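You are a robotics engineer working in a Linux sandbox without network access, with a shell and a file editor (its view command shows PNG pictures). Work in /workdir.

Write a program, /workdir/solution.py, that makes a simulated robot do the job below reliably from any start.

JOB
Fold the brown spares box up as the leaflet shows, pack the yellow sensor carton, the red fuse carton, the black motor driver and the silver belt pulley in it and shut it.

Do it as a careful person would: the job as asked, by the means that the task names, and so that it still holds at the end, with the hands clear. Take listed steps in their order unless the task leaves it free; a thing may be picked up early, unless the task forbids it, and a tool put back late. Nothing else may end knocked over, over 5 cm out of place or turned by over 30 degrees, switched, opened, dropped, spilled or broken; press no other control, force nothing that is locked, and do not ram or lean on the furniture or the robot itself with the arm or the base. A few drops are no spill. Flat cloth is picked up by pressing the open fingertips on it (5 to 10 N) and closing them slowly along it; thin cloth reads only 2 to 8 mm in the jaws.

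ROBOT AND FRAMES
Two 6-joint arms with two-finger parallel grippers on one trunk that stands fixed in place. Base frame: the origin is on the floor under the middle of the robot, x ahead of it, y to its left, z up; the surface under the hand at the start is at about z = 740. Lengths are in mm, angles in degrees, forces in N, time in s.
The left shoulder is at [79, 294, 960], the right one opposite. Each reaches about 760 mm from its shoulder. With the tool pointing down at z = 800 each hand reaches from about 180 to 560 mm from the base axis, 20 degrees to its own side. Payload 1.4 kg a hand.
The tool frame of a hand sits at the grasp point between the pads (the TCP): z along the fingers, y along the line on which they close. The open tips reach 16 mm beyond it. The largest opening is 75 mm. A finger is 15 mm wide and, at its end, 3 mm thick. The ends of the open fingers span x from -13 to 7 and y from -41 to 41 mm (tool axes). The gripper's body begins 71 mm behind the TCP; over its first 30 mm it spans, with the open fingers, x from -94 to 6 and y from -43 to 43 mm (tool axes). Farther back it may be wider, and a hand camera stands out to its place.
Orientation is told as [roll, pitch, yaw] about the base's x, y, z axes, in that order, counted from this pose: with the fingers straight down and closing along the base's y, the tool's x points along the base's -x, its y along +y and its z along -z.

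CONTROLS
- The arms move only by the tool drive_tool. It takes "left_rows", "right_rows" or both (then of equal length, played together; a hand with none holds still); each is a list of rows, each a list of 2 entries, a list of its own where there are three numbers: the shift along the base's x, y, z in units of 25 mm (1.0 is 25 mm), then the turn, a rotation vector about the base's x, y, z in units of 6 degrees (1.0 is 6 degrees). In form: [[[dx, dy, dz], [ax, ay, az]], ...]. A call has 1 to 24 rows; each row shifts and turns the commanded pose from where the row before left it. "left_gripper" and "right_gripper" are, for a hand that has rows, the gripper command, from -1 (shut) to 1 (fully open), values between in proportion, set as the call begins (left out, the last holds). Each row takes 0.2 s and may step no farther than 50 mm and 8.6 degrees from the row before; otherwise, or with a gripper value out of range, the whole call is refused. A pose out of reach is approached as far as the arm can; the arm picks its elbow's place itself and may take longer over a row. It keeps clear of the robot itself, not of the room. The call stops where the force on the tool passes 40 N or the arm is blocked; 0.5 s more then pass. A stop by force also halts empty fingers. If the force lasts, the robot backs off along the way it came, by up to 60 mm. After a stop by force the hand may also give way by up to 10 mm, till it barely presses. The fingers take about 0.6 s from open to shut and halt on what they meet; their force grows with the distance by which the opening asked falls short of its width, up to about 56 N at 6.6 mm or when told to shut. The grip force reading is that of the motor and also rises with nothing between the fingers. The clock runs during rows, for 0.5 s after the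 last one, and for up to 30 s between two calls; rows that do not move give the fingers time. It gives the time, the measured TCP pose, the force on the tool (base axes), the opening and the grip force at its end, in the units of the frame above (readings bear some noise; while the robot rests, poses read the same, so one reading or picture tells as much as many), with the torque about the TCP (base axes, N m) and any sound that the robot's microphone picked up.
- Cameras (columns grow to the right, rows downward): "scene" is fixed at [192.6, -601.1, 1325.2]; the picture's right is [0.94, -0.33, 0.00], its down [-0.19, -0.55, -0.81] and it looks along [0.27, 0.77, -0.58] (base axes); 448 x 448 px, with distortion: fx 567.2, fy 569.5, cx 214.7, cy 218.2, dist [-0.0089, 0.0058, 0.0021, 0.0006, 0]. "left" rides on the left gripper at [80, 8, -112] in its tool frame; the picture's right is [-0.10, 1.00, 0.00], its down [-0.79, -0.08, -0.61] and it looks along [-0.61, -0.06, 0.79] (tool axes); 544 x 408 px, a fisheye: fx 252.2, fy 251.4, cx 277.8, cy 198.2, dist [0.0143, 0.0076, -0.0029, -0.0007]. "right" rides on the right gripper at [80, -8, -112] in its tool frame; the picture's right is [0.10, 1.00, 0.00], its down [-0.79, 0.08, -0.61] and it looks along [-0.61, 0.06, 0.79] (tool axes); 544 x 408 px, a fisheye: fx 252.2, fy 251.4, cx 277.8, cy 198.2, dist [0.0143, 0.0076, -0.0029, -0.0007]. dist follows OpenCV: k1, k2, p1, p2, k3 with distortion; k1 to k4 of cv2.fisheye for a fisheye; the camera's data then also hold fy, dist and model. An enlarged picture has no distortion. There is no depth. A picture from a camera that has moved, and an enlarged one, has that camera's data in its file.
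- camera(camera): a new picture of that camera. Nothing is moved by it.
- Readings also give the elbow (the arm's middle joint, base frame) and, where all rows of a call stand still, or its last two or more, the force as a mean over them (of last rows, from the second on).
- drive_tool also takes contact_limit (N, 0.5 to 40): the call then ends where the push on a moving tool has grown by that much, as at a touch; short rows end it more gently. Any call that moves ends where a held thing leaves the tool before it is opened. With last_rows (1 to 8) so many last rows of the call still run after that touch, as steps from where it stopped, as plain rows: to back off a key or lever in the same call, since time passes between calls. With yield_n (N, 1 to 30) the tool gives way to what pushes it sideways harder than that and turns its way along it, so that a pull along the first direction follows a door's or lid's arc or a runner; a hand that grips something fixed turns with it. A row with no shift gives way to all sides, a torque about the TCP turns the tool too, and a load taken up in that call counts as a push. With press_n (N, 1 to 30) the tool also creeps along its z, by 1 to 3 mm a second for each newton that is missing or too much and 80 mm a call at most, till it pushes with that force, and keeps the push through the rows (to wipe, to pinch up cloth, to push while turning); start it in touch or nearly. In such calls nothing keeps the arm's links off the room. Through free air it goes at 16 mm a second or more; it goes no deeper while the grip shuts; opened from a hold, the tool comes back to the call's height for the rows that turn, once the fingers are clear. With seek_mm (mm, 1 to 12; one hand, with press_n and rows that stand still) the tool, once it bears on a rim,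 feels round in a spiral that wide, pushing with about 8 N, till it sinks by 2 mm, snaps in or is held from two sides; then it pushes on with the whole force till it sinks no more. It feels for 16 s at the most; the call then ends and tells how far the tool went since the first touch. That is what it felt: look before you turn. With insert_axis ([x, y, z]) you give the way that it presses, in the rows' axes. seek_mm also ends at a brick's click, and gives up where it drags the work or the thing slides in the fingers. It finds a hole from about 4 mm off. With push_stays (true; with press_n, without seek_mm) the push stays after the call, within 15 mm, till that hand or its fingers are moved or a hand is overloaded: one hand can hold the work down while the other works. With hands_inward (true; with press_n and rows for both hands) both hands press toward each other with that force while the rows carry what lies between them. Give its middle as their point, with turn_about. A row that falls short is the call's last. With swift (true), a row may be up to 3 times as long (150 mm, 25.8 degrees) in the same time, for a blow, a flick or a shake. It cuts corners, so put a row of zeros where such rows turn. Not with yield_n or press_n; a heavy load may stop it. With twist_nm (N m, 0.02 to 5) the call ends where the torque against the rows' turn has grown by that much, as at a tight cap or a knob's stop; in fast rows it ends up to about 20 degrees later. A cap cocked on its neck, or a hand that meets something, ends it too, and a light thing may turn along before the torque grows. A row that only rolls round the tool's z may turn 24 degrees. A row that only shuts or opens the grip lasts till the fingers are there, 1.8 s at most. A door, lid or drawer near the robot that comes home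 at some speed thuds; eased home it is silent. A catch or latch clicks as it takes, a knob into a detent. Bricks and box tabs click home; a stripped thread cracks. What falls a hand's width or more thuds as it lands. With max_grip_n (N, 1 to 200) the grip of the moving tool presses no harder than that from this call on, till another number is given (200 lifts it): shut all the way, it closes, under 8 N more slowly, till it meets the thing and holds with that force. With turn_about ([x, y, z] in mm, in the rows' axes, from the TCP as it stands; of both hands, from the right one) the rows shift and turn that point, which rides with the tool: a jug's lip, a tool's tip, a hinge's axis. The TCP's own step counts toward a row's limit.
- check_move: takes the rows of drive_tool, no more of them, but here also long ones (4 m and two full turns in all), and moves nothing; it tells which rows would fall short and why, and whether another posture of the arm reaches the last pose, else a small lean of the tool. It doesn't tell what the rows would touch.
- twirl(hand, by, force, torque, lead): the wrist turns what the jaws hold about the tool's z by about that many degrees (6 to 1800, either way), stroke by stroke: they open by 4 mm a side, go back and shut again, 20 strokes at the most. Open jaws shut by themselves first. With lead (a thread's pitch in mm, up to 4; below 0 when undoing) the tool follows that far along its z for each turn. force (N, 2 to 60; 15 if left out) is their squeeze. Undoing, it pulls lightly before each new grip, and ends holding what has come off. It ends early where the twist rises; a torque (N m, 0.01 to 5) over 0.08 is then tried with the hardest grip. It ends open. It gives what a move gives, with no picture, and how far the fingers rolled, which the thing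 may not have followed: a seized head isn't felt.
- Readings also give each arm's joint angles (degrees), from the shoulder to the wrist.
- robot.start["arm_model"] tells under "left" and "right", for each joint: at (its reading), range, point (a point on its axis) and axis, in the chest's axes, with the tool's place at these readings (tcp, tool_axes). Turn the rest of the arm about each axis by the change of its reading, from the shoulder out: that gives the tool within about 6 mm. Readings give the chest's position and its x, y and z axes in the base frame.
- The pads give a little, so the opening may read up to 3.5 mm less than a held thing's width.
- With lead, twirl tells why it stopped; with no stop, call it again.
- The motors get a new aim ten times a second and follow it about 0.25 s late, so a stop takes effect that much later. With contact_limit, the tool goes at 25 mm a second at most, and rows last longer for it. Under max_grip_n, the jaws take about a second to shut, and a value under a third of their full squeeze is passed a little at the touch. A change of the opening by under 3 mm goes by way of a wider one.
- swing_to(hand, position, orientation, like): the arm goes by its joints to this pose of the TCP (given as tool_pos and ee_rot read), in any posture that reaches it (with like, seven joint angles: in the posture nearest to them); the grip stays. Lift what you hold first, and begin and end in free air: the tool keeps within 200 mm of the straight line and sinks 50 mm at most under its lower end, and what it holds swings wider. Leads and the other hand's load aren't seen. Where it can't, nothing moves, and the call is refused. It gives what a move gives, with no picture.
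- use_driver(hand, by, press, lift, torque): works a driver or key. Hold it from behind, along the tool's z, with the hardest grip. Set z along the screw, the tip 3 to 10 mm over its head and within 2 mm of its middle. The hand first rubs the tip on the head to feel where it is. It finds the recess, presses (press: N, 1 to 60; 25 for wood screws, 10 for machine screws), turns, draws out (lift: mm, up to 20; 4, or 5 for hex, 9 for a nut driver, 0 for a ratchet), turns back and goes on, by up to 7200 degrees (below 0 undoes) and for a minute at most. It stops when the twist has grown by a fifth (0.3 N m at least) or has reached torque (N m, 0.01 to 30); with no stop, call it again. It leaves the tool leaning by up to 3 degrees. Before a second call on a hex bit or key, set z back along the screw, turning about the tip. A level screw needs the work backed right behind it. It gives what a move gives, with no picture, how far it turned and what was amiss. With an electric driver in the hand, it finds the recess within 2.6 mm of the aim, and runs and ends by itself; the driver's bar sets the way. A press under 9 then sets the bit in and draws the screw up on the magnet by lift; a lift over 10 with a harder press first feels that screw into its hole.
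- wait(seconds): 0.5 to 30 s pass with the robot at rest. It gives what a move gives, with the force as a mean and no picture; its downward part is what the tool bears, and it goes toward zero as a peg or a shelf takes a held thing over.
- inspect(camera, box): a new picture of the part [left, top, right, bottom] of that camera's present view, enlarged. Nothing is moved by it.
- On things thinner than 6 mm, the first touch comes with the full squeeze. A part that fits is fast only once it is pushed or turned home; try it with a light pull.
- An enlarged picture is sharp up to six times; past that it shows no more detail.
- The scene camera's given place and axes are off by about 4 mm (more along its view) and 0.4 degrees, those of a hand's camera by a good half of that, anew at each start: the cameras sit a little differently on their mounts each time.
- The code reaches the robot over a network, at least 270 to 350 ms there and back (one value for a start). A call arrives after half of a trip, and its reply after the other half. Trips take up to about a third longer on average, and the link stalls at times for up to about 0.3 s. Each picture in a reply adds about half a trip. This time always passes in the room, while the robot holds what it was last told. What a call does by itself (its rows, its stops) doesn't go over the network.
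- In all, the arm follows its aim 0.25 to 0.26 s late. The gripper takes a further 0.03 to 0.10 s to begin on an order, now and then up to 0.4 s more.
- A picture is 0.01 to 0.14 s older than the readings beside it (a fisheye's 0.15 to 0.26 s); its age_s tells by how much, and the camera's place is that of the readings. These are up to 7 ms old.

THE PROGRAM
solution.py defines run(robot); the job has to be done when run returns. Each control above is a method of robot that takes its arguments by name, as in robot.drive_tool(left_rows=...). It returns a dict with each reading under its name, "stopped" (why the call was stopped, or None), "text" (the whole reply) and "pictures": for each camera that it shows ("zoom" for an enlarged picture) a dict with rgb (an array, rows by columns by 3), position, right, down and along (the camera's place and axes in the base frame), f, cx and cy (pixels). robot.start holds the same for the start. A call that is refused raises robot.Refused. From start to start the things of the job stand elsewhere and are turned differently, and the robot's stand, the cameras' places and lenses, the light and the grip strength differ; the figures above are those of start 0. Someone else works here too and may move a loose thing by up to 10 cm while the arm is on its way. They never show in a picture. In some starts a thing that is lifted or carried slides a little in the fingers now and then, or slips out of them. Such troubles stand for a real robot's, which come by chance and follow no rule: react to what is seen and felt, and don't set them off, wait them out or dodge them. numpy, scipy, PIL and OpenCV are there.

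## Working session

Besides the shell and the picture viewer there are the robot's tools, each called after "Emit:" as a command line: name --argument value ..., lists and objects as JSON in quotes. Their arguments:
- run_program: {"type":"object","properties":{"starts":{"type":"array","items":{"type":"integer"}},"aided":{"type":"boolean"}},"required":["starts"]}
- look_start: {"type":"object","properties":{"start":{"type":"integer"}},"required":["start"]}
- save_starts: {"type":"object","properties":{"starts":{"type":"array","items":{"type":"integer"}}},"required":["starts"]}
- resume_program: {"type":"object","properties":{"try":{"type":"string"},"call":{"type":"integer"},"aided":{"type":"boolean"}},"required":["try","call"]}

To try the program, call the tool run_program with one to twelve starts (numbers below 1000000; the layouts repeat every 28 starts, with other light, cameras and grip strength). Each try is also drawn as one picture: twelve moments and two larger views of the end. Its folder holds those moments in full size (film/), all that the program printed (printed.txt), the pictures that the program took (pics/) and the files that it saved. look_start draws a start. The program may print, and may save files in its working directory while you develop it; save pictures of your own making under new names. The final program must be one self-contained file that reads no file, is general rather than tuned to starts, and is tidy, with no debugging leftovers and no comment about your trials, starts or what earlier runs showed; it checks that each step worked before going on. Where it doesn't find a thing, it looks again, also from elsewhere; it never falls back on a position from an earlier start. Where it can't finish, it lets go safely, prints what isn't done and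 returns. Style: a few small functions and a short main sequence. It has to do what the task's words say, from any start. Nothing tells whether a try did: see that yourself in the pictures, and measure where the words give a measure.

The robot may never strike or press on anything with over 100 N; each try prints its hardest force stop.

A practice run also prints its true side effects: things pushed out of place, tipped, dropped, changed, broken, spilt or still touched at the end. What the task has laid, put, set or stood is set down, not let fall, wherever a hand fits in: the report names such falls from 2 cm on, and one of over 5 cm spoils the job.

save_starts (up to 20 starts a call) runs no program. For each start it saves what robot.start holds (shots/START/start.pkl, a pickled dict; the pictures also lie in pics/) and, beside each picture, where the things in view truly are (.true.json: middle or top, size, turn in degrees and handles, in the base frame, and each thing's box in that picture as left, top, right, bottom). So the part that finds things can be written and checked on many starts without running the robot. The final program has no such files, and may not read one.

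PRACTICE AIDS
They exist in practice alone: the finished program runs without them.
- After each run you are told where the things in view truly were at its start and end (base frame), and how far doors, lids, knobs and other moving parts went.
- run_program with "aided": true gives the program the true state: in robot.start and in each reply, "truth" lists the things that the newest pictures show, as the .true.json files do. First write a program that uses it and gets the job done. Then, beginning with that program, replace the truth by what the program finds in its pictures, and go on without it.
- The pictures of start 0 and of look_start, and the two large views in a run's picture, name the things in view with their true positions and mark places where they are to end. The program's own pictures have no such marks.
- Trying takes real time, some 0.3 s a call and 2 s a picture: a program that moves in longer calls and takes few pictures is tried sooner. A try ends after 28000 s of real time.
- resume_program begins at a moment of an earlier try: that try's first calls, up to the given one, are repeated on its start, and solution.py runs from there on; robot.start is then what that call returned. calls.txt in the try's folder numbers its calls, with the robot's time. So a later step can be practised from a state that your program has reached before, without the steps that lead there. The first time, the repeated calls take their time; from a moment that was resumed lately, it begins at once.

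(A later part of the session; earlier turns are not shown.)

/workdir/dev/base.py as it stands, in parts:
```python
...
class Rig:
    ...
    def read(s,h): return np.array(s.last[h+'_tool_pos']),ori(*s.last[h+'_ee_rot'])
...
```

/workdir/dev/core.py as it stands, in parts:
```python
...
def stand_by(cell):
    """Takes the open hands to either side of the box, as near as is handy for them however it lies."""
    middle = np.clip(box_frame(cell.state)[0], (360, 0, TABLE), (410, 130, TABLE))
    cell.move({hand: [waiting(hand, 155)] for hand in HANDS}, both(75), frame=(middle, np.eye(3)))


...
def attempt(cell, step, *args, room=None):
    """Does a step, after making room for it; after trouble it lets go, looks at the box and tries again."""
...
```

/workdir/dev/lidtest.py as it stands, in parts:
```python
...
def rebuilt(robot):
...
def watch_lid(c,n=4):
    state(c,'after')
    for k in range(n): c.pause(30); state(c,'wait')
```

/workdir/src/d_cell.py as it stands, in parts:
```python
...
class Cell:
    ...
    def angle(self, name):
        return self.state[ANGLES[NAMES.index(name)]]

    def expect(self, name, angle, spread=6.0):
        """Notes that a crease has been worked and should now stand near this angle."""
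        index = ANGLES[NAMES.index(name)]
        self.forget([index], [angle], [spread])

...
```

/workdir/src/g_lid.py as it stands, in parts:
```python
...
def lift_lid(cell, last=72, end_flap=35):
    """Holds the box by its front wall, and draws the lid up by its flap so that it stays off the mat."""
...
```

Emit:
resume_program --try "100_start17" --call 422 --aided true

```text
start 17: the program ran to its end; ended at 1079 s after 77 calls; force stops 0; side effects: spares box back is still touched; spares box lid is still touched; picture: runs/104_start17/film.png
truly, at the start (base frame, mm): brown spares box middle [354.0, -75.0, 741.0], turned 142.0 degrees; yellow sensor carton middle [492.0, 212.0, 750.0], turned -91.0 degrees; brown spares box inside top [353.0, -76.0, 743.0], turned 142.0 degrees; red fuse carton middle [571.0, 86.0, 750.0], turned 178.0 degrees; black motor driver middle [561.0, -151.0, 749.0], turned 61.0 degrees; silver belt pulley middle [520.0, -268.0, 750.0], turned 125.0 degrees; brown spares box right front ear middle [330.0, 73.0, 741.0], turned to -0.0 degrees (shut 90.0, open 0.0); brown spares box left back ear middle [377.0, -222.0, 741.0], turned to 0.0 degrees (shut 90.0, open 0.0); brown spares box left side middle [440.0, -142.0, 741.0], turned to -0.0 degrees (shut 90.0, open 0.0); brown spares box back wall middle [291.0, -155.0, 741.0], turned to -0.0 degrees (shut 90.0, open 0.0); brown spares box right side middle [267.0, -7.0, 741.0], turned to -0.0 degrees (shut 90.0, open 0.0); brown spares box left lid wing middle [307.0, -295.0, 741.0], turned to 0.0 degrees (shut 90.0, open 0.0); brown spares box front wall middle [417.0, 6.0, 741.0], turned to -0.0 degrees (shut 90.0, open 0.0); brown spares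 box wall top middle [434.0, 29.0, 741.0], turned to -0.0 degrees (shut 90.0, open 0.0); brown spares box inner wall middle [452.0, 51.0, 741.0], turned to -0.0 degrees (shut 90.0, open 0.0); brown spares box lid middle [231.0, -232.0, 741.0], turned to -0.0 degrees (shut 90.0, open 0.0)
truly, at the end (base frame, mm): brown spares box middle [403.0, 57.0, 741.0], turned -180.0 degrees; yellow sensor carton middle [429.0, 86.0, 753.0], turned 180.0 degrees; black motor driver middle [374.0, 28.0, 752.0], turned 2.0 degrees; silver belt pulley middle [362.0, 82.0, 753.0], turned 127.0 degrees; brown spares box lid middle [404.0, 47.0, 820.0], turned to 67.7 degrees (shut 90.0, open 0.0); brown spares box back wall middle [404.0, -20.0, 767.0], turned to 90.1 degrees (shut 90.0, open 0.0); brown spares box lid flap middle [403.0, 129.0, 833.0], turned to 62.5 degrees (shut 90.0, open 0.0); brown spares box right back ear middle [348.0, -13.0, 767.0], turned to 98.3 degrees (shut 90.0, open 0.0); brown spares box wall top middle [403.0, 130.0, 793.0], turned to 81.2 degrees (shut 90.0, open 0.0); brown spares box right lid wing middle [328.0, 56.0, 803.0], turned to 102.3 degrees (shut 90.0, open 0.0); brown spares box front wall middle [403.0, 134.0, 767.0], turned to 89.5 degrees (shut 90.0, open 0.0); brown spares box inner wall middle [403.0, 126.0, 768.0], turned to 97.9 degrees (shut 90.0, open 0.0); brown spares box left side middle [488.0, 57.0, 767.0], turned to 88.8 degrees (shut 90.0, open 0.0); brown spares box right side middle [319.0, 56.0, 767.0], turned to 89.3 degrees (shut 90.0, open 0.0); brown spares box right front ear middle [348.0, 130.0, 767.0], turned to 89.6 degrees (shut 90.0, open 0.0); leaflet middle [755.0, 42.0, 873.0], turned -92.0 degrees
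truly, parts that move: brown spares box right front ear turns from 90 (shut) to 0 (open) degrees: -0 at the start, -0 to 90 on the way, 89.6 at the end; brown spares box left back ear turns from 90 (shut) to 0 (open) degrees: 0 at the start, 0 to 98.4 on the way, 98.4 at the end; brown spares box left side turns from 90 (shut) to 0 (open) degrees: -0 at the start, -0 to 88.9 on the way, 88.8 at the end; brown spares box back wall turns from 90 (shut) to 0 (open) degrees: -0 at the start, -0 to 90.8 on the way, 90.1 at the end; brown spares box right side turns from 90 (shut) to 0 (open) degrees: -0 at the start, -0 to 89.4 on the way, 89.3 at the end; brown spares box left lid wing turns from 90 (shut) to 0 (open) degrees: 0 at the start, 0 to 102.4 on the way, 102.3 at the end; brown spares box front wall turns from 90 (shut) to 0 (open) degrees: -0 at the start, -0 to 90.5 on the way, 89.5 at the end; brown spares box wall top turns from 90 (shut) to 0 (open) degrees: -0 at the start, -0 to 82.2 on the way, 81.2 at the end
lifted t995 {'F': 46.3, 'L': 0.0}
seen 49.037189996970675
over t1020 {'L': 61.8, 'BW': 90.8, 'F': 45.7}
bent t1027 {'F': 97.1, 'L': 66.6, 'BW': 90.7}
rest t1034 {'L': 67.5, 'BW': 90.6, 'F': 54.8}
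seen 15.295470613166561
bent t1041 {'F': 109.6, 'L': 67.3, 'BW': 90.7}
rest t1048 {'L': 67.9, 'BW': 90.7, 'F': 54.8}
seen 18.306326499643987
bent t1055 {'F': 127.2, 'L': 67.9, 'BW': 90.0}
rest t1063 {'L': 67.8, 'BW': 90.2, 'F': 59.2}
seen 15.244537499871415
bent t1070 {'F': 131.2, 'L': 67.3, 'BW': 90.2}
rest t1077 {'L': 67.7, 'BW': 90.1, 'F': 62.5}
seen 14.515780881125416
```

```bash
cd /workdir && ./ll 16
```

```text
l(0,73,28) g44 r(0,-272,19) g64 |l(0,73,28) g9.1 (401,51,741,0,0) F=84|r(0,-145,201) g1.9 l(0,73,28) g9.1 (401,50,743,0,1) F=8 L=9|r(0,-237,130) g1.9 l(0,73,28) g9.1 F=46 L=2|r(0,-237,185) g60 l(0,130,115) g60 (402,49,741,0,0) L=0|r(0,-260,200) | L11 r 306 (395,47,0) BW=23 L=5 F=36|r(0,-282,66) l(0,78,42) |r(0,-45,108) l(0,78,42) (402,51,741,0,0) L=26 BW=91|r(0,-30,101) l(0,78,42) L=41|r(0,-26,97) l(0,78,42) L=48|r(0,-15,81) L=60|r(0,-15,81) l(0,125,95) | L12 l 283 (396,50,0) BW=90 L=62 F=49|l(0,70,111) L=62|l(0,58,89) r(0,-15,81) F=96 L=67|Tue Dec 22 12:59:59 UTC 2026
```

```bash
cd /workdir && cat src/g_lid.py
```

```text
# ---------------------------------------------------------------------------- the lid

def lid_angles(back, total, flap=0):
    return {"back wall": back, "lid": total - back, "flap": flap}


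def lid_total(cell):
    """The angle by which the lid has turned, from 0 when flat to 180 when shut."""
    return cell.angle("back wall") + cell.angle("lid")


def lift_lid(cell, last=72, end_flap=35):
    """Holds the box by its front wall, and draws the lid up by its flap so that it stays off the mat."""
    hold, ways = Way((0, 73, 28), stance(180, 10), pace=15), []
    for total in np.linspace(lid_total(cell), last, 9):
        flap = np.interp(total, [0, last], [85, end_flap])
        point = on_panel(cell, "flap", (0, -288, CARD / 2), lid_angles(0.9 * total, total, flap))[0]
        force = turn(-U * total) @ (UP - np.interp(total, [5, 25], [0, 4]) * V) * min(total / 8, 1)
        ways.append(Way(point, stance(180, 22, total + flap - 90), force=force, pace=16))
    grips = {hand: [way.shifted(60 * UP, pace=30)] * 2 + [way] for hand, way in zip(HANDS, (hold, ways[0]))}
    cell.move(grips, {"left": 44, "right": 64})
    cell.move({"left": [hold.but(force=-5 * UP)]}, both(0), hold=4)
    cell.move({"right": ways, "left": [hold.but(force=2 * V - 5 * UP)]})
    cell.pause(SETTING_TIME)
    rest = ways[4].but(force=NO_FORCE)
    cell.move({"right": [*ways[-2:4:-1], rest], "left": [hold]})
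    cell.move({"right": [rest] * 3 + [rest.shifted(55 * UP)],
               "left": [hold] * 3 + [hold.shifted(60 * UP, pace=30), waiting("left", 130)]}, both(60))


def cradle(cell, total, push=0.0):
    """The right hand's way: its upper finger turns the lid, and in the end its lower one backs the back wall."""
    lean = np.interp(total, [140, 158, 180], [46, 33, 12])
    back = np.interp(total, [lid_total(cell), 135], [cell.angle("back wall"), 90])
    corner = on_panel(cell, "lid", (0, -270, 0), lid_angles(back, total))[0]
    depth = np.interp(total, [65, 120, 160, 180], [45, 76, 74, 68])
    force = turn(-U * total) @ UP * np.interp(total, [60, 130], [0.8, 2]) + push * V
    point = corner + depth * turn(-U * max(total, 105 - lean)) @ V
    lowest = 80 * np.sin(lean * RAD) + 8
    return Way(np.maximum(point, [0, -np.inf, lowest]), stance(180, 5, -lean), CORNER + 39.5 * V, force, 14)


def fingertip(point, force=NO_FORCE, pace=8):
    """The left hand's way, with shut fingers that lean away from the front of the box."""
    return Way(point, stance(180, 5, 28), CORNER - 2.3 * V, force, pace)


def stop(push=0.0):
    """The left hand's way against the front wall."""
    return fingertip((0, 78.5, 42), -push * V)


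def bring_lid_over(cell, last=156):
    """Turns the lid over the box, while the left hand keeps the box from sliding away."""
    totals = np.linspace(lid_total(cell), 125, 10)
    ways = [cradle(cell, total) for total in totals]
    behind = ways[0].shifted(-55 * V, force=NO_FORCE, pace=30)
    to_stop = [fingertip((0, 110, 80), pace=30), fingertip((0, 95, 42), pace=20), stop()]
    from_stop = [stop(), fingertip((0, 125, 50), pace=20), fingertip((0, 125, 95), pace=20)]
    cell.move({"right": [behind.shifted(80 * UP), behind], "left": to_stop}, {"left": 0, "right": 75})
    cell.move({"right": ways, "left": [stop(0.5)]})
    cell.move({"right": [cradle(cell, 135, 2)], "left": [stop(2.5)]})
    cell.move({"right": [cradle(cell, 140, 3)], "left": [stop(3.5)]})
    cell.move({"right": [cradle(cell, total, 3) for total in np.linspace(146, last, 3)]})
    cell.move({"right": [cradle(cell, last)], "left": from_stop})


def tuck(cell, total, flap, push):
    """The left hand's way on the outside of the flap."""
    point, axes = on_panel(cell, "flap", (0, -292, 0), lid_angles(90, total, flap))
    return fingertip(point, push * axes[:, 2])


def tuck_flap(cell):
    """Takes the lid by a fingertip on its flap, bends the flap in and leads it down inside the front wall."""
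    first, total = cell.angle("flap"), lid_total(cell)
    push = (125 - first) / 14
    landing = [tuck(cell, total - 9, first, 0), tuck(cell, total, first + 5, 0.5)]
    cell.move({"left": [landing[0].shifted(30 * V, pace=20), *landing]})
    flaps, pushes = np.linspace(first + 20, 114, 4), push * np.array([0.3, 0.55, 0.8, 1])
    cell.move({"left": [tuck(cell, 156, *stage) for stage in zip(flaps, pushes)],
               "right": [cradle(cell, 156, force) for force in pushes]})
    cell.move({"left": [tuck(cell, 164, 114, push), tuck(cell, 172, 110, push)],
               "right": [cradle(cell, 164, push), cradle(cell, 174, push)]})
    cell.move({"left": [tuck(cell, 170, 90, 0), fingertip((0, 95, 75))], "right": [cradle(cell, 176, 1)]})


def press_lid(cell):
    """Presses the lid home and takes the hands off it."""
    ways = press_ways(np.array([0, 48, WALL]), stance(180, 5, 15), 6)
    above = [ways[0].but(point=(0, v, 105)) for v in (90, 48)]
    cell.move({"left": [*above, ways[1].but(pace=6), *ways[2:]], "right": [cradle(cell, 176, 1)]})
    cell.pause(SETTING_TIME)
    cell.move({"right": [cradle(cell, 172).shifted(50 * UP - 30 * V, force=NO_FORCE), waiting("right", 155)]})
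    cell.move({"left": [*ways[2::-1], waiting("left", 130)]})


def shut_lid(cell):
    if lid_total(cell) < 20:
        lift_lid(cell)
        cell.expect("lid", 3)
        cell.expect("flap", 60, 12)
    cell.move({"right": [Way((0, -260, 200), abreast("right", 10))]}, {"right": 75})
    cell.look("right", ["back wall"], leeway=5)
    bring_lid_over(cell)
    cell.expect("back wall", 90, 1)
    cell.expect("lid", 63, 5)
    cell.expect("flap", cell.angle("flap"), 5)
    cell.look("left", leeway=4)
    tuck_flap(cell)
    press_lid(cell)
    for name in "lid", "flap", "far wing", "near wing":
        cell.expect(name, 90, 2)
    cell.move({"left": [Way((-20, 40, 110), stance(180, 10))]}, {"left": 75}, hold=3)
    cell.look("left", ["lid"], leeway=5)
    if cell.angle("lid") < 84:
        cell.expect("back wall", 60, 15)
        cell.expect("lid", 40, 15)
        cell.expect("flap", 60, 15)
        raise Trouble("the lid springs open")
```

```bash
cd /workdir && cat solution.py && cat dev/lidtest.py && cat ll && cat build.sh && cat src/h_main.py
```

```text
import sys; sys.path.insert(0,'/workdir/dev')
from lidtest import *
def run(robot):
    c=cell=rebuilt(robot); lift_lid(c,72,8); cell.expect("lid", 3); cell.expect("flap", 45, 12); state(c,'lifted')
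    cell.move({"right": [Way((0, -260, 200), abreast("right", 10))]}, {"right": 75})
    cell.look("right", ["back wall"], leeway=5)
    bring_lid_over(cell)
    cell.expect("back wall", 90, 1); cell.expect("lid", 63, 5)
    cell.look("left",["flap"], leeway=4); print('seen',c.angle('flap')); state(c,'over')
    first,total=c.angle('flap'),lid_total(c)
    for aim,push in (106,3.5),(114,4.5),(118,5.5),(122,6.5):
        landing = [tuck(cell, total - 9, first, 0), tuck(cell, total, first + 5, 0.5)]
        cell.move({"left": [landing[0].shifted(30 * V, pace=20), *landing]})
        flaps, pushes = np.linspace(first + 20, aim, 4), push * np.array([0.3, 0.55, 0.8, 1])
        cell.move({"left": [tuck(cell, 156, *stage) for stage in zip(flaps, pushes)],"right": [cradle(cell, 156, force) for force in pushes]})
        state(c,'bent'); c.pause(2)
        cell.move({"left": [tuck(cell,156,90,0),landing[1],landing[0].shifted(30*V),fingertip((0,125,95),pace=20)],'right':[cradle(cell,156)]}); state(c,'rest')
        cell.look("left",["flap"], leeway=4); print('seen',c.angle('flap'))
from dbg import *
def rebuilt(robot):
    import os; os.makedirs('pics',exist_ok=True)
    st=pickle.load(open('/workdir/shots/9/start.pkl','rb'))
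    robot=Count(robot); robot.start=dict(robot.start); robot.start.setdefault('arm_model',st['arm_model'])
    r=robot.wait(seconds=0.5); robot.start.update({k:v for k,v in r.items() if k.startswith(('left','right'))})
    c=Dev(robot); sc=robot.camera(camera='scene'); c.scene={k:v for k,v in sc['pictures']['scene'].items() if k!='rgb'}
    go_home(c)
    b=[x for x in robot.camera(camera='left')['truth'] if x['name']=='brown spares box'][0]
    c.forget(POSE,[*b['centre'][:2],(b['yaw']%360)-180],[5,5,2])
    for n,a in {'far side':90,'near side':90,'far front ear':90,'near front ear':90,'front wall':90,'wall top':85,'inner wall':95,'far back ear':102,'near back ear':102,'far wing':102,'near wing':102,'flap':102}.items(): c.expect(n,a,2)
    for h in HANDS: c.look(h,leeway=10)
    for k in range(2):
        stand_by(c)
        for h in HANDS: c.look(h,leeway=3)
        for h in HANDS: look_from(c,h,Way((400,20+(60-120*k)*OWN_SIDE[h],100),stance(180,18)))
    return c
def state(c,tag):
    t={short(x['name'][17:]):x['now'] for h in HANDS for x in c.robot.camera(camera=h)['truth'] if 'now' in x and 'spares' in x['name']}
    print(tag,'t%.0f'%c.reply['t'],{k:round(v,1) for k,v in t.items() if k in('L','BW','F')})
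def watch_lid(c,n=4):
    state(c,'after')
    for k in range(n): c.pause(30); state(c,'wait')
#!/bin/bash
d=$(ls -d /workdir/runs/* | tail -1); awk '/l\(0,73,28\)/{f=1} f' $d/log.txt | sed -E 's/ (yel|red|bla|sil)\([^)]*\)//g; s/e\(-?[0-5],-?[0-5],-?[0-5]\)//g; s/ b-?[0-9.]+//g; s/ [NF]BE=[0-9]+//g; s/^t[0-9]+ //' | head -${1:-22} | tr '\n' '|'; date
#!/bin/bash
cat /workdir/src/[a-z]_*.py > /workdir/dev/core.py


# ---------------------------------------------------------------------------- making room

# Where the box is best worked on (x, y, yaw), how far off that will do, and where fingers must find the mat
Stage = namedtuple("Stage", "ideal leeway landings")
FOR_FAR_SIDE = Stage((375, 65, 0), (9, 30, 5), [(151, 10, 0), (-44, -26, 0)])
FOR_WALLS = Stage((398, 45, 0), (6, 24, 4), [(-151, -10, 0), (0, 199, 0), (0, -170, 0)])
FOR_FLAPS = Stage((402, 100, 0), (11, 30, 5), [(139, -215, 0), (-139, -215, 0), (0, -328, 0)])
FOR_LID = Stage((386, 35, 0), (16, 24, 5), [(-80, 70, 0), (-80, -70, 0)])
WHILE_PACKING = FOR_LID._replace(leeway=(30, 50, 10))
STAGES = FOR_FAR_SIDE, FOR_WALLS, FOR_FLAPS, FOR_LID
DRAG_SPOTS = {"left": [("inner wall", 0, 160), ("inner wall", 60, 160), ("inner wall", -60, 160),
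                       ("far front ear", 110, 100), ("near front ear", -110, 100), ("floor", 0, 35)],
              "right": [("flap", 0, -290), ("flap", 50, -285), ("flap", -50, -285), ("far wing", 100, -220),
                        ("near wing", -100, -220), ("lid", 0, -215), ("lid", 45, -165), ("back wall", 0, -105)]}


def box_outline(cell):
    """The card's rim as it is folded now, in the box frame."""
    turns, shifts = folded(cell.state[ANGLES])
    return np.einsum("nij,nj->ni", turns[CONTOUR[2]], CONTOUR[0]) + shifts[CONTOUR[2]]


def work_pose(cell, table, stage):
    """The best pose of the box for a stage; its present one if that is nearly as good."""
    outline = box_outline(cell)

    def cost(pose):
        room = np.r_[read(table.room, laid(stage.landings, pose)), read(table.to_fixtures, laid(outline, pose)).min()]
        return np.square(np.r_[(pose - stage.ideal) / stage.leeway, np.maximum(16 - room, 0) / 4]).sum()

    shifts = product(np.arange(-2, 2.1, 0.5), np.arange(-2, 2.1, 0.2), [0])
    poses = [stage.ideal + np.array(shift) * stage.leeway for shift in shifts]
    best, now = min(poses, key=cost), cell.state[POSE]
    return best if cost(now) > cost(best) + 2 else now


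def swept(cell, stage, target):
    """Points that the card and the fingers come to while the box goes to a pose and is worked on there."""
    card = [laid(box_outline(cell), pose) for pose in np.linspace(cell.state[POSE], target, 5)[1:]]
    return np.vstack([*card, laid(np.multiply(stage.landings, 1.06), target)])


def drag(cell, table, hand, poses):
    """The path of the handiest spot that lies flat, as the box goes through some poses, and a stance to follow it."""
    paths = [np.array([laid([u, v, CARD], pose) - TABLE * UP for pose in poses])
             for panel, u, v in DRAG_SPOTS[hand] if all(cell.angle(name) < 15 for name in lineage(panel))]
    paths.sort(key=lambda path: -min(path[:, 0].min(), 235) - 5 * min(read(table.room, path).min(), 8))
    for path, (azimuth, pitch) in product(paths, [(90, 10), (120, 18), (150, 26)]):
        axes = stance(azimuth * OWN_SIDE[hand], pitch)
        if all(cell.reaches(hand, Way(point + height * UP, axes, CORNER), 10) for point in path for height in (0, 75)):
            return path, axes
    raise Trouble(f"the {hand} hand finds no spot by which to slide the box")


def slide(cell, table, target):
    """Drags the card to a pose under two fingertips."""
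    paths, down = {}, {}
    for hand in HANDS:
        paths[hand], axes = drag(cell, table, hand, np.linspace(cell.state[POSE], target, 7))
        down[hand] = press_ways(paths[hand][0], axes, 8)
    cell.travel(down, both(0))
    along, up = {}, {}
    for hand, (*_, press) in down.items():
        path = paths[hand] - (cell.miss(hand, press, BASE_FRAME)[2] + 1) * UP
        along[hand] = [press.but(point=b, force=press.force + 3.6 * (b - a) / (np.linalg.norm(b - a) + 0.5), pace=20)
                       for a, b in zip(path[[0, *range(6)]], path)]
        end = press.but(point=path[-1])
        up[hand] = [end, end.but(force=NO_FORCE), end.shifted(75 * UP, force=NO_FORCE)]
    cell.travel(along)
    cell.travel(up)
    cell.forget(POSE, target, [15, 15, 5])


def make_room(cell, table, stage):
    """Lays aside the parts that are in a stage's way, and slides the box to where both hands can work round it."""
    fixed = set()
    for _ in range(10):
        stand_by(cell)
        table.watch([cell.look("left", leeway=8), cell.look("right")])
        target = work_pose(cell, table, stage)
        to_zone = distances(covered(swept(cell, stage, target)))
        in_way = [name for name in table.parts.keys() - fixed
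                  if read(to_zone, table.footprint(name)).min() < 10 and not is_inside(cell, table, name, 95)]
        if in_way:
            zone = covered(np.vstack([swept(cell, s, work_pose(cell, table, s)) for s in STAGES]))
            fixed.update(name for name in sorted(in_way) if not park(cell, table, name, zone))
        elif np.array_equal(target, cell.state[POSE]):
            return
        else:
            slide(cell, table, target)


# ---------------------------------------------------------------------------- the job

def go_home(cell):
    pending = set(HANDS)
    for hand in HANDS * 2:
        with suppress(cell.robot.Refused):
            if hand in pending:
                cell.swing(hand, (320, 30 + 160 * OWN_SIDE[hand], 170), stance(180 - 10 * OWN_SIDE[hand]))
                pending.remove(hand)


def survey(cell):
    """Finds the blank, the parts and the free mat."""
    go_home(cell)
    views = [cell.find_blank("left"), cell.look("right")]
    for hand, way in LOOKOUTS[4:]:
        if not any(view.agreeing for view in views):
            cell.travel({hand: [way], OTHER[hand]: [aside(OTHER[hand])]}, hold=2)
            views.append(cell.find_blank(hand))
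    if not any(view.agreeing for view in views):
        raise Trouble("the blank is not to be seen")
    cell.travel({hand: [Way((440, 40 + 180 * OWN_SIDE[hand], 140), stance(180, 25))] for hand in HANDS}, hold=2)
    return Table(cell, views + [cell.look(hand) for hand in HANDS])


def nudge(cell, hand, shifts, force=0):
    """Moves a hand slowly by the first of some shifts that it can make."""
    for shift in shifts:
        place, axes, _ = cell.arms[hand].goal
        with suppress(Trouble):
            return cell.travel({hand: [Way(place - BASE_FRAME[0] + shift, axes, (0, 0, 0), -force * UP, 10)]}, hold=2)


def rise(cell, hand):
    """Takes a hand straight up, or back along its fingers, till it is above the box; returns whether it is."""
    for _ in range(3):
        way_up = max(105 - cell.tip(hand)[2], 30)
        nudge(cell, hand, [way_up * UP, -way_up * cell.arms[hand].goal[1][:, 2]])
        if cell.tip(hand)[2] > 85:
            return True
        cell.resume(hand)
    return False


def put_back(cell):
    """Returns the carried part to where it was taken up, or else lowers it where it is."""
    grasp, pose = cell.carried
    with suppress(Trouble):
        if rise(cell, grasp.hand):
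            cell.travel({grasp.hand: [grasp.over(pose, CARRYING_HEIGHT)]})
            set_down(cell, grasp, pose)
    if cell.carried:
        cell.resume(grasp.hand)
        nudge(cell, grasp.hand, [(8 - cell.tip(grasp.hand, GRIP)[2]) * UP], force=2)
    cell.carried = None


def let_go(cell):
    """Eases off, puts back what is carried, opens the fingers and takes both hands up and clear."""
    for hand in HANDS:
        cell.resume(hand, cell.arms[hand].command)
        nudge(cell, hand, [np.zeros(3)])
    if cell.carried:
        put_back(cell)
    with suppress(Trouble):
        cell.move({}, {hand: min(cell.gap(hand) + 14, 75) for hand in HANDS}, hold=3, max_grip_n=200)
    for hand in [hand for hand in HANDS if rise(cell, hand)]:
        with suppress(Trouble):
            cell.travel({hand: [aside(hand)]})
    go_home(cell)
    with suppress(Trouble):
        cell.move({}, both(75), hold=3)


def attempt(cell, step, *args, room=None):
    """Does a step, after making room for it; after trouble it lets go, looks at the box and tries again."""
    for tries_left in range(3, -1, -1):
        try:
            if room:
                make_room(cell, *room)
            return step(cell, *args)
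        except (Trouble, cell.robot.Refused) as trouble:
            print("Trouble:", trouble)
            let_go(cell)
            if not tries_left:
                raise
            for hand in HANDS:
                cell.look(hand, leeway=15)


def job(table):
    """The steps in the leaflet's order: what each achieves, where the box lies for it, and how it is done."""
    return [("far side wall up", FOR_FAR_SIDE, raise_side, 1),
            ("near side wall up", FOR_WALLS, raise_side, -1),
            ("front ears in", FOR_WALLS, turn_ears_in, "front"),
            ("back ears in", FOR_WALLS, turn_ears_in, "back"),
            ("front wall rolled over", FOR_WALLS, raise_front),
            ("near wing up", FOR_FLAPS, raise_wing, -1),
            ("far wing up", FOR_FLAPS, raise_wing, 1),
            ("flap up", FOR_FLAPS, raise_flap),
            *[(name + " packed", WHILE_PACKING if k else FOR_LID, pack, table, name) for k, name in enumerate(PARTS)],
            ("parts checked", WHILE_PACKING, check_packing, table),
            ("lid shut", None, shut_lid),
            ("hands clear", None, stand_by)]


def run(robot):
    cell, steps = Cell(robot), job(None)
    try:
        table = attempt(cell, survey)
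        steps = job(table)
        while steps:
            _, stage, *step = steps[0]
            attempt(cell, *step, room=stage and (table, stage))
            print("Done:", steps.pop(0)[0])
    except (Trouble, robot.Refused):
        print("Not done:", ", ".join(step[0] for step in steps))
```

```bash
cd /workdir && python3 - <<'E'
import re
p='src/g_lid.py'; s=open(p).read()
s=s.replace('''def lift_lid(cell, last=72, end_flap=35):
    """Holds the box by its front wall, and draws the lid up by its flap so that it stays off the mat."""
''','''def lift_lid(cell, last=72):
    """Holds the box by its front wall, and draws the lid up by its flap so that it stays off the mat.

    This also straightens the flap's crease, whose spring against the front wall is what keeps the lid shut.
    """
''')
s=s.replace('[85, end_flap])','[85, 10])').replace('cell.expect("flap", 60, 12)','cell.expect("flap", 47, 5)')
open(p,'w').write(s)
E
./build.sh; cat > solution.py <<'E'
import sys; sys.path.insert(0,'/workdir/dev')
from lidtest import *
def run(robot):
    c=cell=rebuilt(robot); attempt(c,shut_lid); print('lid seen',c.angle('lid')); stand_by(c); watch_lid(c,3)
E
ls runs | tail -8; df -h /workdir | tail -1
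```

```text
099_start14
099_start15
100_start16
100_start17
101_start17
102_start17
103_start17
104_start17
/dev/vda        252G  2.0G   80G   3% /
```

Emit:
resume_program --try "100_start17" --call 422 --aided true

```text
start 17: the program ran to its end; ended at 1152 s after 59 calls; force stops 0; side effects: none; picture: runs/105_start17/film.png
truly, at the start (base frame, mm): brown spares box middle [354.0, -75.0, 741.0], turned 142.0 degrees; yellow sensor carton middle [492.0, 212.0, 750.0], turned -91.0 degrees; brown spares box inside top [353.0, -76.0, 743.0], turned 142.0 degrees; red fuse carton middle [571.0, 86.0, 750.0], turned 178.0 degrees; black motor driver middle [561.0, -151.0, 749.0], turned 61.0 degrees; silver belt pulley middle [520.0, -268.0, 750.0], turned 125.0 degrees; brown spares box right front ear middle [330.0, 73.0, 741.0], turned to -0.0 degrees (shut 90.0, open 0.0); brown spares box left back ear middle [377.0, -222.0, 741.0], turned to 0.0 degrees (shut 90.0, open 0.0); brown spares box left side middle [440.0, -142.0, 741.0], turned to -0.0 degrees (shut 90.0, open 0.0); brown spares box back wall middle [291.0, -155.0, 741.0], turned to -0.0 degrees (shut 90.0, open 0.0); brown spares box right side middle [267.0, -7.0, 741.0], turned to -0.0 degrees (shut 90.0, open 0.0); brown spares box left lid wing middle [307.0, -295.0, 741.0], turned to 0.0 degrees (shut 90.0, open 0.0); brown spares box front wall middle [417.0, 6.0, 741.0], turned to -0.0 degrees (shut 90.0, open 0.0); brown spares box wall top middle [434.0, 29.0, 741.0], turned to -0.0 degrees (shut 90.0, open 0.0); brown spares box inner wall middle [452.0, 51.0, 741.0], turned to -0.0 degrees (shut 90.0, open 0.0); brown spares box lid middle [231.0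, -232.0, 741.0], turned to -0.0 degrees (shut 90.0, open 0.0)
truly, at the end (base frame, mm): brown spares box wall top middle [403.0, 129.0, 793.0], turned to 81.2 degrees (shut 90.0, open 0.0); brown spares box back wall middle [405.0, -22.0, 767.0], turned to 87.9 degrees (shut 90.0, open 0.0); brown spares box front wall middle [403.0, 132.0, 767.0], turned to 89.5 degrees (shut 90.0, open 0.0); brown spares box inner wall middle [403.0, 125.0, 768.0], turned to 97.9 degrees (shut 90.0, open 0.0); brown spares box lid middle [404.0, 49.0, 790.0], turned to 94.2 degrees (shut 90.0, open 0.0); brown spares box left side middle [488.0, 57.0, 767.0], turned to 89.8 degrees (shut 90.0, open 0.0); brown spares box right side middle [320.0, 54.0, 767.0], turned to 89.7 degrees (shut 90.0, open 0.0); yellow lead middle [410.0, -442.0, 743.0]; leaflet middle [755.0, 42.0, 873.0], turned -92.0 degrees; yellow plug middle [253.0, -441.0, 746.0], turned -90.0 degrees; yellow plug middle [567.0, -441.0, 746.0], turned -90.0 degrees; yellow lead middle [410.0, -482.0, 743.0]; yellow plug middle [253.0, -481.0, 746.0], turned -90.0 degrees; yellow plug middle [567.0, -481.0, 746.0], turned -90.0 degrees; yellow lead middle [410.0, -522.0, 743.0]
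truly, parts that move: brown spares box right front ear turns from 90 (shut) to 0 (open) degrees: -0 at the start, -0 to 90 on the way, 90 at the end; brown spares box left back ear turns from 90 (shut) to 0 (open) degrees: 0 at the start, 0 to 98.4 on the way, 92 at the end; brown spares box left side turns from 90 (shut) to 0 (open) degrees: -0 at the start, -0 to 89.8 on the way, 89.8 at the end; brown spares box back wall turns from 90 (shut) to 0 (open) degrees: -0 at the start, -0 to 90.8 on the way, 87.9 at the end; brown spares box right side turns from 90 (shut) to 0 (open) degrees: -0 at the start, -0 to 89.7 on the way, 89.7 at the end; brown spares box left lid wing turns from 90 (shut) to 0 (open) degrees: 0 at the start, 0 to 102.4 on the way, 102.2 at the end; brown spares box front wall turns from 90 (shut) to 0 (open) degrees: -0 at the start, -0 to 90.5 on the way, 89.5 at the end; brown spares box wall top turns from 90 (shut) to 0 (open) degrees: -0 at the start, -0 to 82.2 on the way, 81.2 at the end
lid seen 90.20159483495517
after t1056 {'BW': 87.9, 'F': 85.7, 'L': 94.2}
wait t1088 {'BW': 87.9, 'F': 85.7, 'L': 94.2}
wait t1119 {'BW': 87.9, 'F': 85.7, 'L': 94.2}
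wait t1151 {'BW': 87.9, 'F': 85.7, 'L': 94.2}
```

```bash
cd /workdir && ./ll 30; grep -n "def press_ways" -A12 dev/core.py
```

```text
l(0,73,28) g44 r(0,-272,19) g64 |l(0,73,28) g9.1 (402,50,741,0,0) F=84|r(0,-145,201) g2 l(0,73,28) g9.1 (402,50,743,0,1) F=10 L=9|r(0,-237,130) g2 l(0,73,28) g9.1 F=46 L=2|r(0,-237,185) g60 l(0,130,115) g60 (402,49,741,0,0) L=-0|r(0,-260,200) | L11 r 301 (396,46,0) BW=22 L=6 F=46|r(0,-282,66) l(0,78,42) |r(0,-45,108)e(-7,0,2) l(0,78,42) (402,52,741,0,0) L=24 BW=91|r(0,-30,101)e(-6,0,-2) l(0,78,42) L=41|r(0,-26,97)e(-6,3,-2) l(0,78,42) L=47|r(0,-15,81) L=60|r(0,-15,81) l(0,125,95) | L12 l 306 (397,50,0) BW=90 L=62 F=51|l(0,69,110) L=63|l(0,55,88) r(0,-15,81) F=118 L=66|l(0,62,50)e(0,-2,7) r(0,-4,61) (404,56,741,1,0) L=84 BW=87|l(0,95,75) r(0,-3,59) F=93|l(0,48,54)e(0,4,-7) r(0,-3,59) F=88 BW=90 L=92|r(0,-155,115) |l(0,130,115) F=86 BW=88|l(-20,40,110) | L13 l 302 (397,52,0) L=90 F=90 FG=90 NG=90|l(0,155,115) r(0,-155,115) |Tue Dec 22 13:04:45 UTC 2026
729:def press_ways(spot, axes, force):
730-    """Ways that bring shut fingers down on a spot of the card and press it with a force."""
731-    touch = Way(spot, axes, CORNER)
732-    return [touch.shifted(max(75 - spot[2], 35) * UP), touch.shifted(13 * UP), touch.but(pace=5),
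733-            touch.but(force=-force * UP / 2), touch.but(force=-force * UP)]
734-
735-
736-def holding(hand, lean, pitch=0):
737-    """Jaws along v and the camera toward the robot, leaning to the hand's own side."""
738-    return stance(180 + 20 * OWN_SIDE[hand], pitch, lean * OWN_SIDE[hand])
739-
740-
741-class Holder:
```

View /workdir/runs/105_start17/film.png

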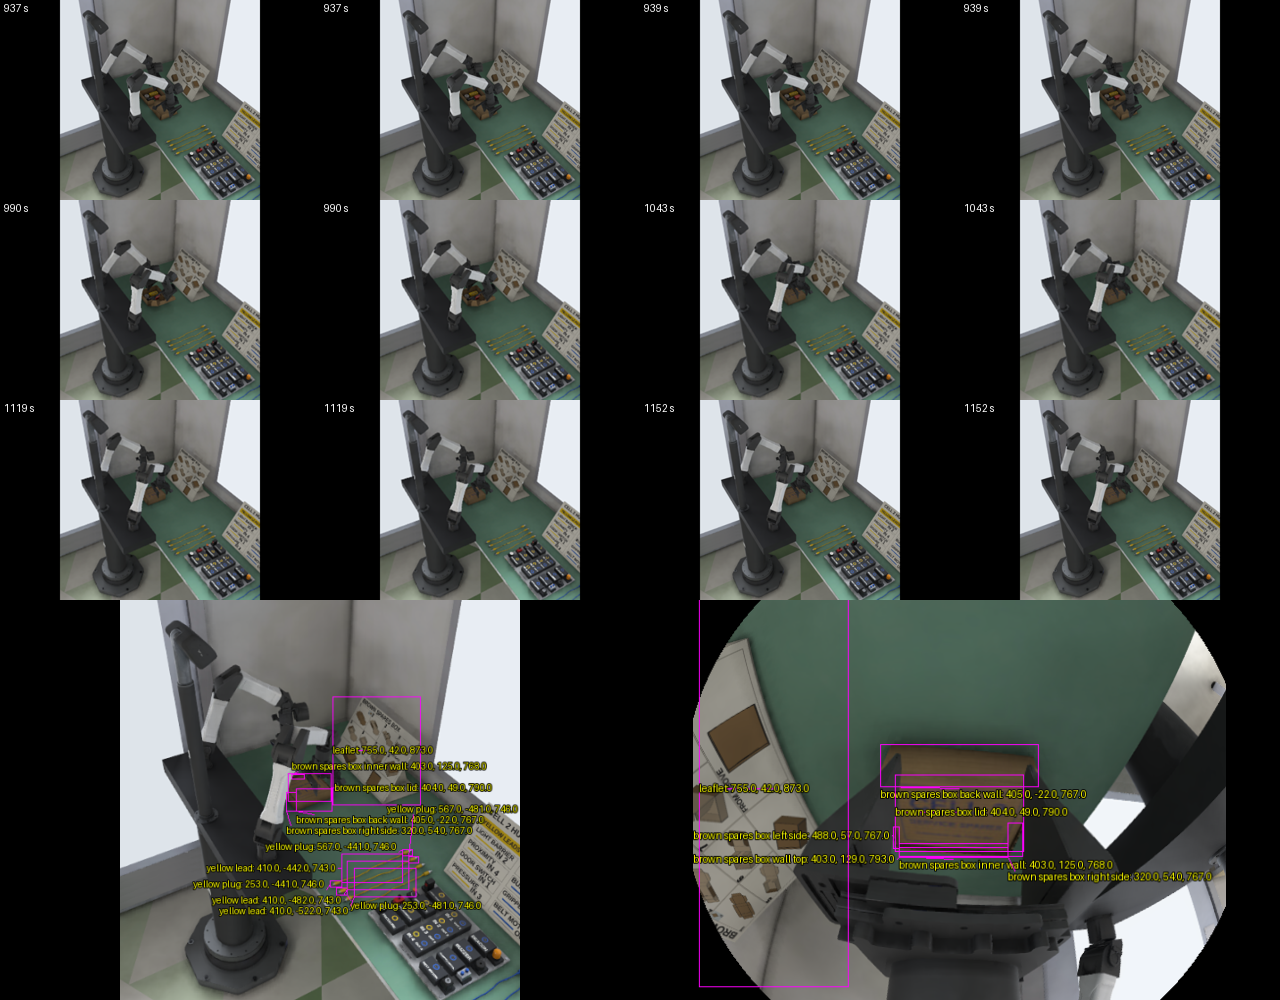

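```bash
cd /workdir && grep -h "l(0,48,54)" runs/*/log.txt | cut -c1-160 | tail -20; sed -i 's/stance(180, 5, 15), 6)/stance(180, 5, 15), 3.5)/' src/g_lid.py && ./build.sh && sed -i 's/watch_lid(c,3)/watch_lid(c,1)/' solution.py
```

```text
t867 l(0,48,54)e(-6,4,-2) b0.8 r(0,-10,63)e(2,4,0) b0.4 (358,66,741,2,0) WT=94 F=-20 L=90
t869 l(0,48,54)e(-5,5,-10) b0.3 r(0,-3,59)e(2,3,-2) b0.4 F=88 BW=90 L=92 FBE=95 NBE=95
t1221 l(0,48,54)e(5,1,-6) b0.6 r(0,-3,59)e(1,4,1) b0.8 F=89 L=91 FBE=93 NBE=96
t1251 l(0,48,54)e(-1,1,-8) b0.5 r(0,-3,59)e(-1,3,1) b0.8 F=88 BW=91 L=92 FBE=96
t1018 l(0,48,54)e(-1,2,-9) b0.4 r(0,-3,59)e(2,3,-3) b0.4 BW=91 F=88 L=92
t1191 l(0,48,54)e(-5,5,-9) b0.4 r(0,-3,59)e(1,4,1) b0.8 F=88 BW=91 L=92
t1083 l(0,48,54)e(-1,2,-7) b0.6 r(0,-3,59)e(-2,1,-5) b0.1 BW=91 F=88 L=92 FBE=96
t912 l(0,48,54)e(0,3,-6) b0.6 r(0,-3,59)e(0,4,-3) b0.2 F=88 BW=90 L=92
t942 l(0,48,54)e(-1,3,-7) b0.6 r(0,-3,59)e(1,1,0) b0.8 F=88 BW=91 L=92 NBE=96
t1034 l(0,48,54)e(0,2,-7) b0.5 r(0,-3,59)e(0,2,-3) b0.3 F=88 BW=91 L=92 FBE=99
t1034 l(0,48,54)e(-1,2,-7) b0.6 r(0,-3,59)e(0,2,-2) b0.4 L=92
t1033 l(0,48,54)e(0,4,-7) b0.5 r(0,-3,59)e(-1,2,-2) b0.5 F=88 BW=90 L=92 FBE=95
```

Emit:
resume_program --try "100_start17" --call 422 --aided true

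```text
start 17: the program ran to its end; ended at 1089 s after 53 calls; force stops 0; side effects: none; picture: runs/106_start17/film.png
truly, at the start (base frame, mm): brown spares box middle [354.0, -75.0, 741.0], turned 142.0 degrees; yellow sensor carton middle [492.0, 212.0, 750.0], turned -91.0 degrees; brown spares box inside top [353.0, -76.0, 743.0], turned 142.0 degrees; red fuse carton middle [571.0, 86.0, 750.0], turned 178.0 degrees; black motor driver middle [561.0, -151.0, 749.0], turned 61.0 degrees; silver belt pulley middle [520.0, -268.0, 750.0], turned 125.0 degrees; brown spares box right front ear middle [330.0, 73.0, 741.0], turned to -0.0 degrees (shut 90.0, open 0.0); brown spares box left back ear middle [377.0, -222.0, 741.0], turned to 0.0 degrees (shut 90.0, open 0.0); brown spares box left side middle [440.0, -142.0, 741.0], turned to -0.0 degrees (shut 90.0, open 0.0); brown spares box back wall middle [291.0, -155.0, 741.0], turned to -0.0 degrees (shut 90.0, open 0.0); brown spares box right side middle [267.0, -7.0, 741.0], turned to -0.0 degrees (shut 90.0, open 0.0); brown spares box left lid wing middle [307.0, -295.0, 741.0], turned to 0.0 degrees (shut 90.0, open 0.0); brown spares box front wall middle [417.0, 6.0, 741.0], turned to -0.0 degrees (shut 90.0, open 0.0); brown spares box wall top middle [434.0, 29.0, 741.0], turned to -0.0 degrees (shut 90.0, open 0.0); brown spares box inner wall middle [452.0, 51.0, 741.0], turned to -0.0 degrees (shut 90.0, open 0.0); brown spares box lid middle [231.0, -232.0, 741.0], turned to -0.0 degrees (shut 90.0, open 0.0)
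truly, at the end (base frame, mm): brown spares box wall top middle [404.0, 130.0, 793.0], turned to 81.0 degrees (shut 90.0, open 0.0); brown spares box back wall middle [404.0, -21.0, 767.0], turned to 88.0 degrees (shut 90.0, open 0.0); brown spares box front wall middle [404.0, 133.0, 767.0], turned to 89.5 degrees (shut 90.0, open 0.0); brown spares box inner wall middle [404.0, 126.0, 768.0], turned to 98.1 degrees (shut 90.0, open 0.0); brown spares box lid middle [404.0, 49.0, 790.0], turned to 94.0 degrees (shut 90.0, open 0.0); brown spares box right side middle [320.0, 56.0, 767.0], turned to 89.7 degrees (shut 90.0, open 0.0); yellow lead middle [410.0, -442.0, 743.0]; leaflet middle [755.0, 42.0, 873.0], turned -92.0 degrees; yellow plug middle [253.0, -441.0, 746.0], turned -90.0 degrees; yellow plug middle [567.0, -441.0, 746.0], turned -90.0 degrees; yellow lead middle [410.0, -482.0, 743.0]; yellow plug middle [253.0, -481.0, 746.0], turned -90.0 degrees; yellow plug middle [567.0, -481.0, 746.0], turned -90.0 degrees; yellow lead middle [410.0, -522.0, 743.0]
truly, parts that move: brown spares box right front ear turns from 90 (shut) to 0 (open) degrees: -0 at the start, -0 to 90 on the way, 90 at the end; brown spares box left back ear turns from 90 (shut) to 0 (open) degrees: 0 at the start, 0 to 98.4 on the way, 93.3 at the end; brown spares box left side turns from 90 (shut) to 0 (open) degrees: -0 at the start, -0 to 89.8 on the way, 89.8 at the end; brown spares box back wall turns from 90 (shut) to 0 (open) degrees: -0 at the start, -0 to 90.8 on the way, 88 at the end; brown spares box right side turns from 90 (shut) to 0 (open) degrees: -0 at the start, -0 to 89.7 on the way, 89.7 at the end; brown spares box left lid wing turns from 90 (shut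) to 0 (open) degrees: 0 at the start, 0 to 102.4 on the way, 102.1 at the end; brown spares box front wall turns from 90 (shut) to 0 (open) degrees: -0 at the start, -0 to 90.5 on the way, 89.5 at the end; brown spares box wall top turns from 90 (shut) to 0 (open) degrees: -0 at the start, -0 to 81.9 on the way, 81 at the end
lid seen 90.09934207803951
after t1056 {'BW': 88.0, 'F': 85.8, 'L': 94.0}
wait t1088 {'BW': 88.0, 'F': 85.8, 'L': 94.0}
```

```bash
cd /workdir && ./ll 30; sed -i 's/stance(180, 5, 15), 3.5)/stance(180, 5, 15), 5)/' src/g_lid.py && ./build.sh; sed -n 418,428p runs/100_start17/calls.txt | cut -c1-150; for r in 099_start14 099_start15 100_start16 100_start17 098_start89; do wc -l runs/$r/calls.txt; done; tail -45 runs/100_start16/calls.txt | cut -c1-100 | head -20
```

```text
l(0,73,28) g44 r(0,-272,19) g64 |l(0,73,28) g9.1 (401,50,741,0,0) F=84|r(0,-145,201) g2 l(0,73,28) g9.1 (401,50,743,0,1) F=10 L=9|r(0,-237,130) g2 l(0,73,28) g9.1 F=47 L=2|r(0,-237,185) g60 l(0,130,115) g60 (401,49,741,0,0) L=0|r(0,-260,200) | L11 r 307 (396,46,0) BW=23 L=5 F=46|r(0,-281,66) l(0,78,42) |r(0,-45,108) l(0,78,42) (401,52,741,0,0) L=25 BW=91|r(0,-30,101)e(-6,1,-2) l(0,78,42) L=41|r(0,-26,97) l(0,78,42) L=48|r(0,-15,81) L=60|r(0,-15,81) l(0,125,95) | L12 l 271 (396,50,-1) BW=90 L=62 F=51|l(0,69,110) L=62|l(0,55,88) r(0,-15,81) F=121 L=66|l(0,62,50)e(1,-2,7) r(0,-4,61) (404,56,741,0,0) L=83 BW=87|l(0,95,75) r(0,-3,59) F=94|l(0,48,54)e(0,3,-6) r(0,-3,59) F=88 L=93 BW=89|r(0,-155,115) |l(0,130,115) |l(-20,40,110) | L13 l 292 (396,53,0) L=90 F=90 FG=90 NG=90|l(0,155,115) r(0,-155,115) |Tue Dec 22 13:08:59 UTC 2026
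418 931.9 s drive_tool
419 932.2 s camera
420 932.8 s camera
421 937.2 s drive_tool
422 937.6 s camera
423 940.9 s drive_tool
424 943.0 s drive_tool
425 947.5 s drive_tool
426 952.4 s wait
427 955.0 s drive_tool
428 960.4 s drive_tool
485 runs/099_start14/calls.txt
482 runs/099_start15/calls.txt
418 runs/100_start16/calls.txt
449 runs/100_start17/calls.txt
428 runs/098_start89/calls.txt
374 816.0 s drive_tool
375 816.3 s camera
376 819.5 s drive_tool
377 821.7 s drive_tool
378 823.6 s drive_tool
379 828.3 s drive_tool
380 828.6 s camera
381 832.9 s drive_tool
382 834.0 s drive_tool
383 835.8 s drive_tool
384 838.3 s drive_tool
385 839.9 s drive_tool
386 840.2 s camera
387 844.4 s drive_tool
388 844.7 s camera
389 845.3 s camera
390 849.7 s drive_tool
391 850.0 s camera
392 853.4 s drive_tool
393 855.5 s drive_tool
```

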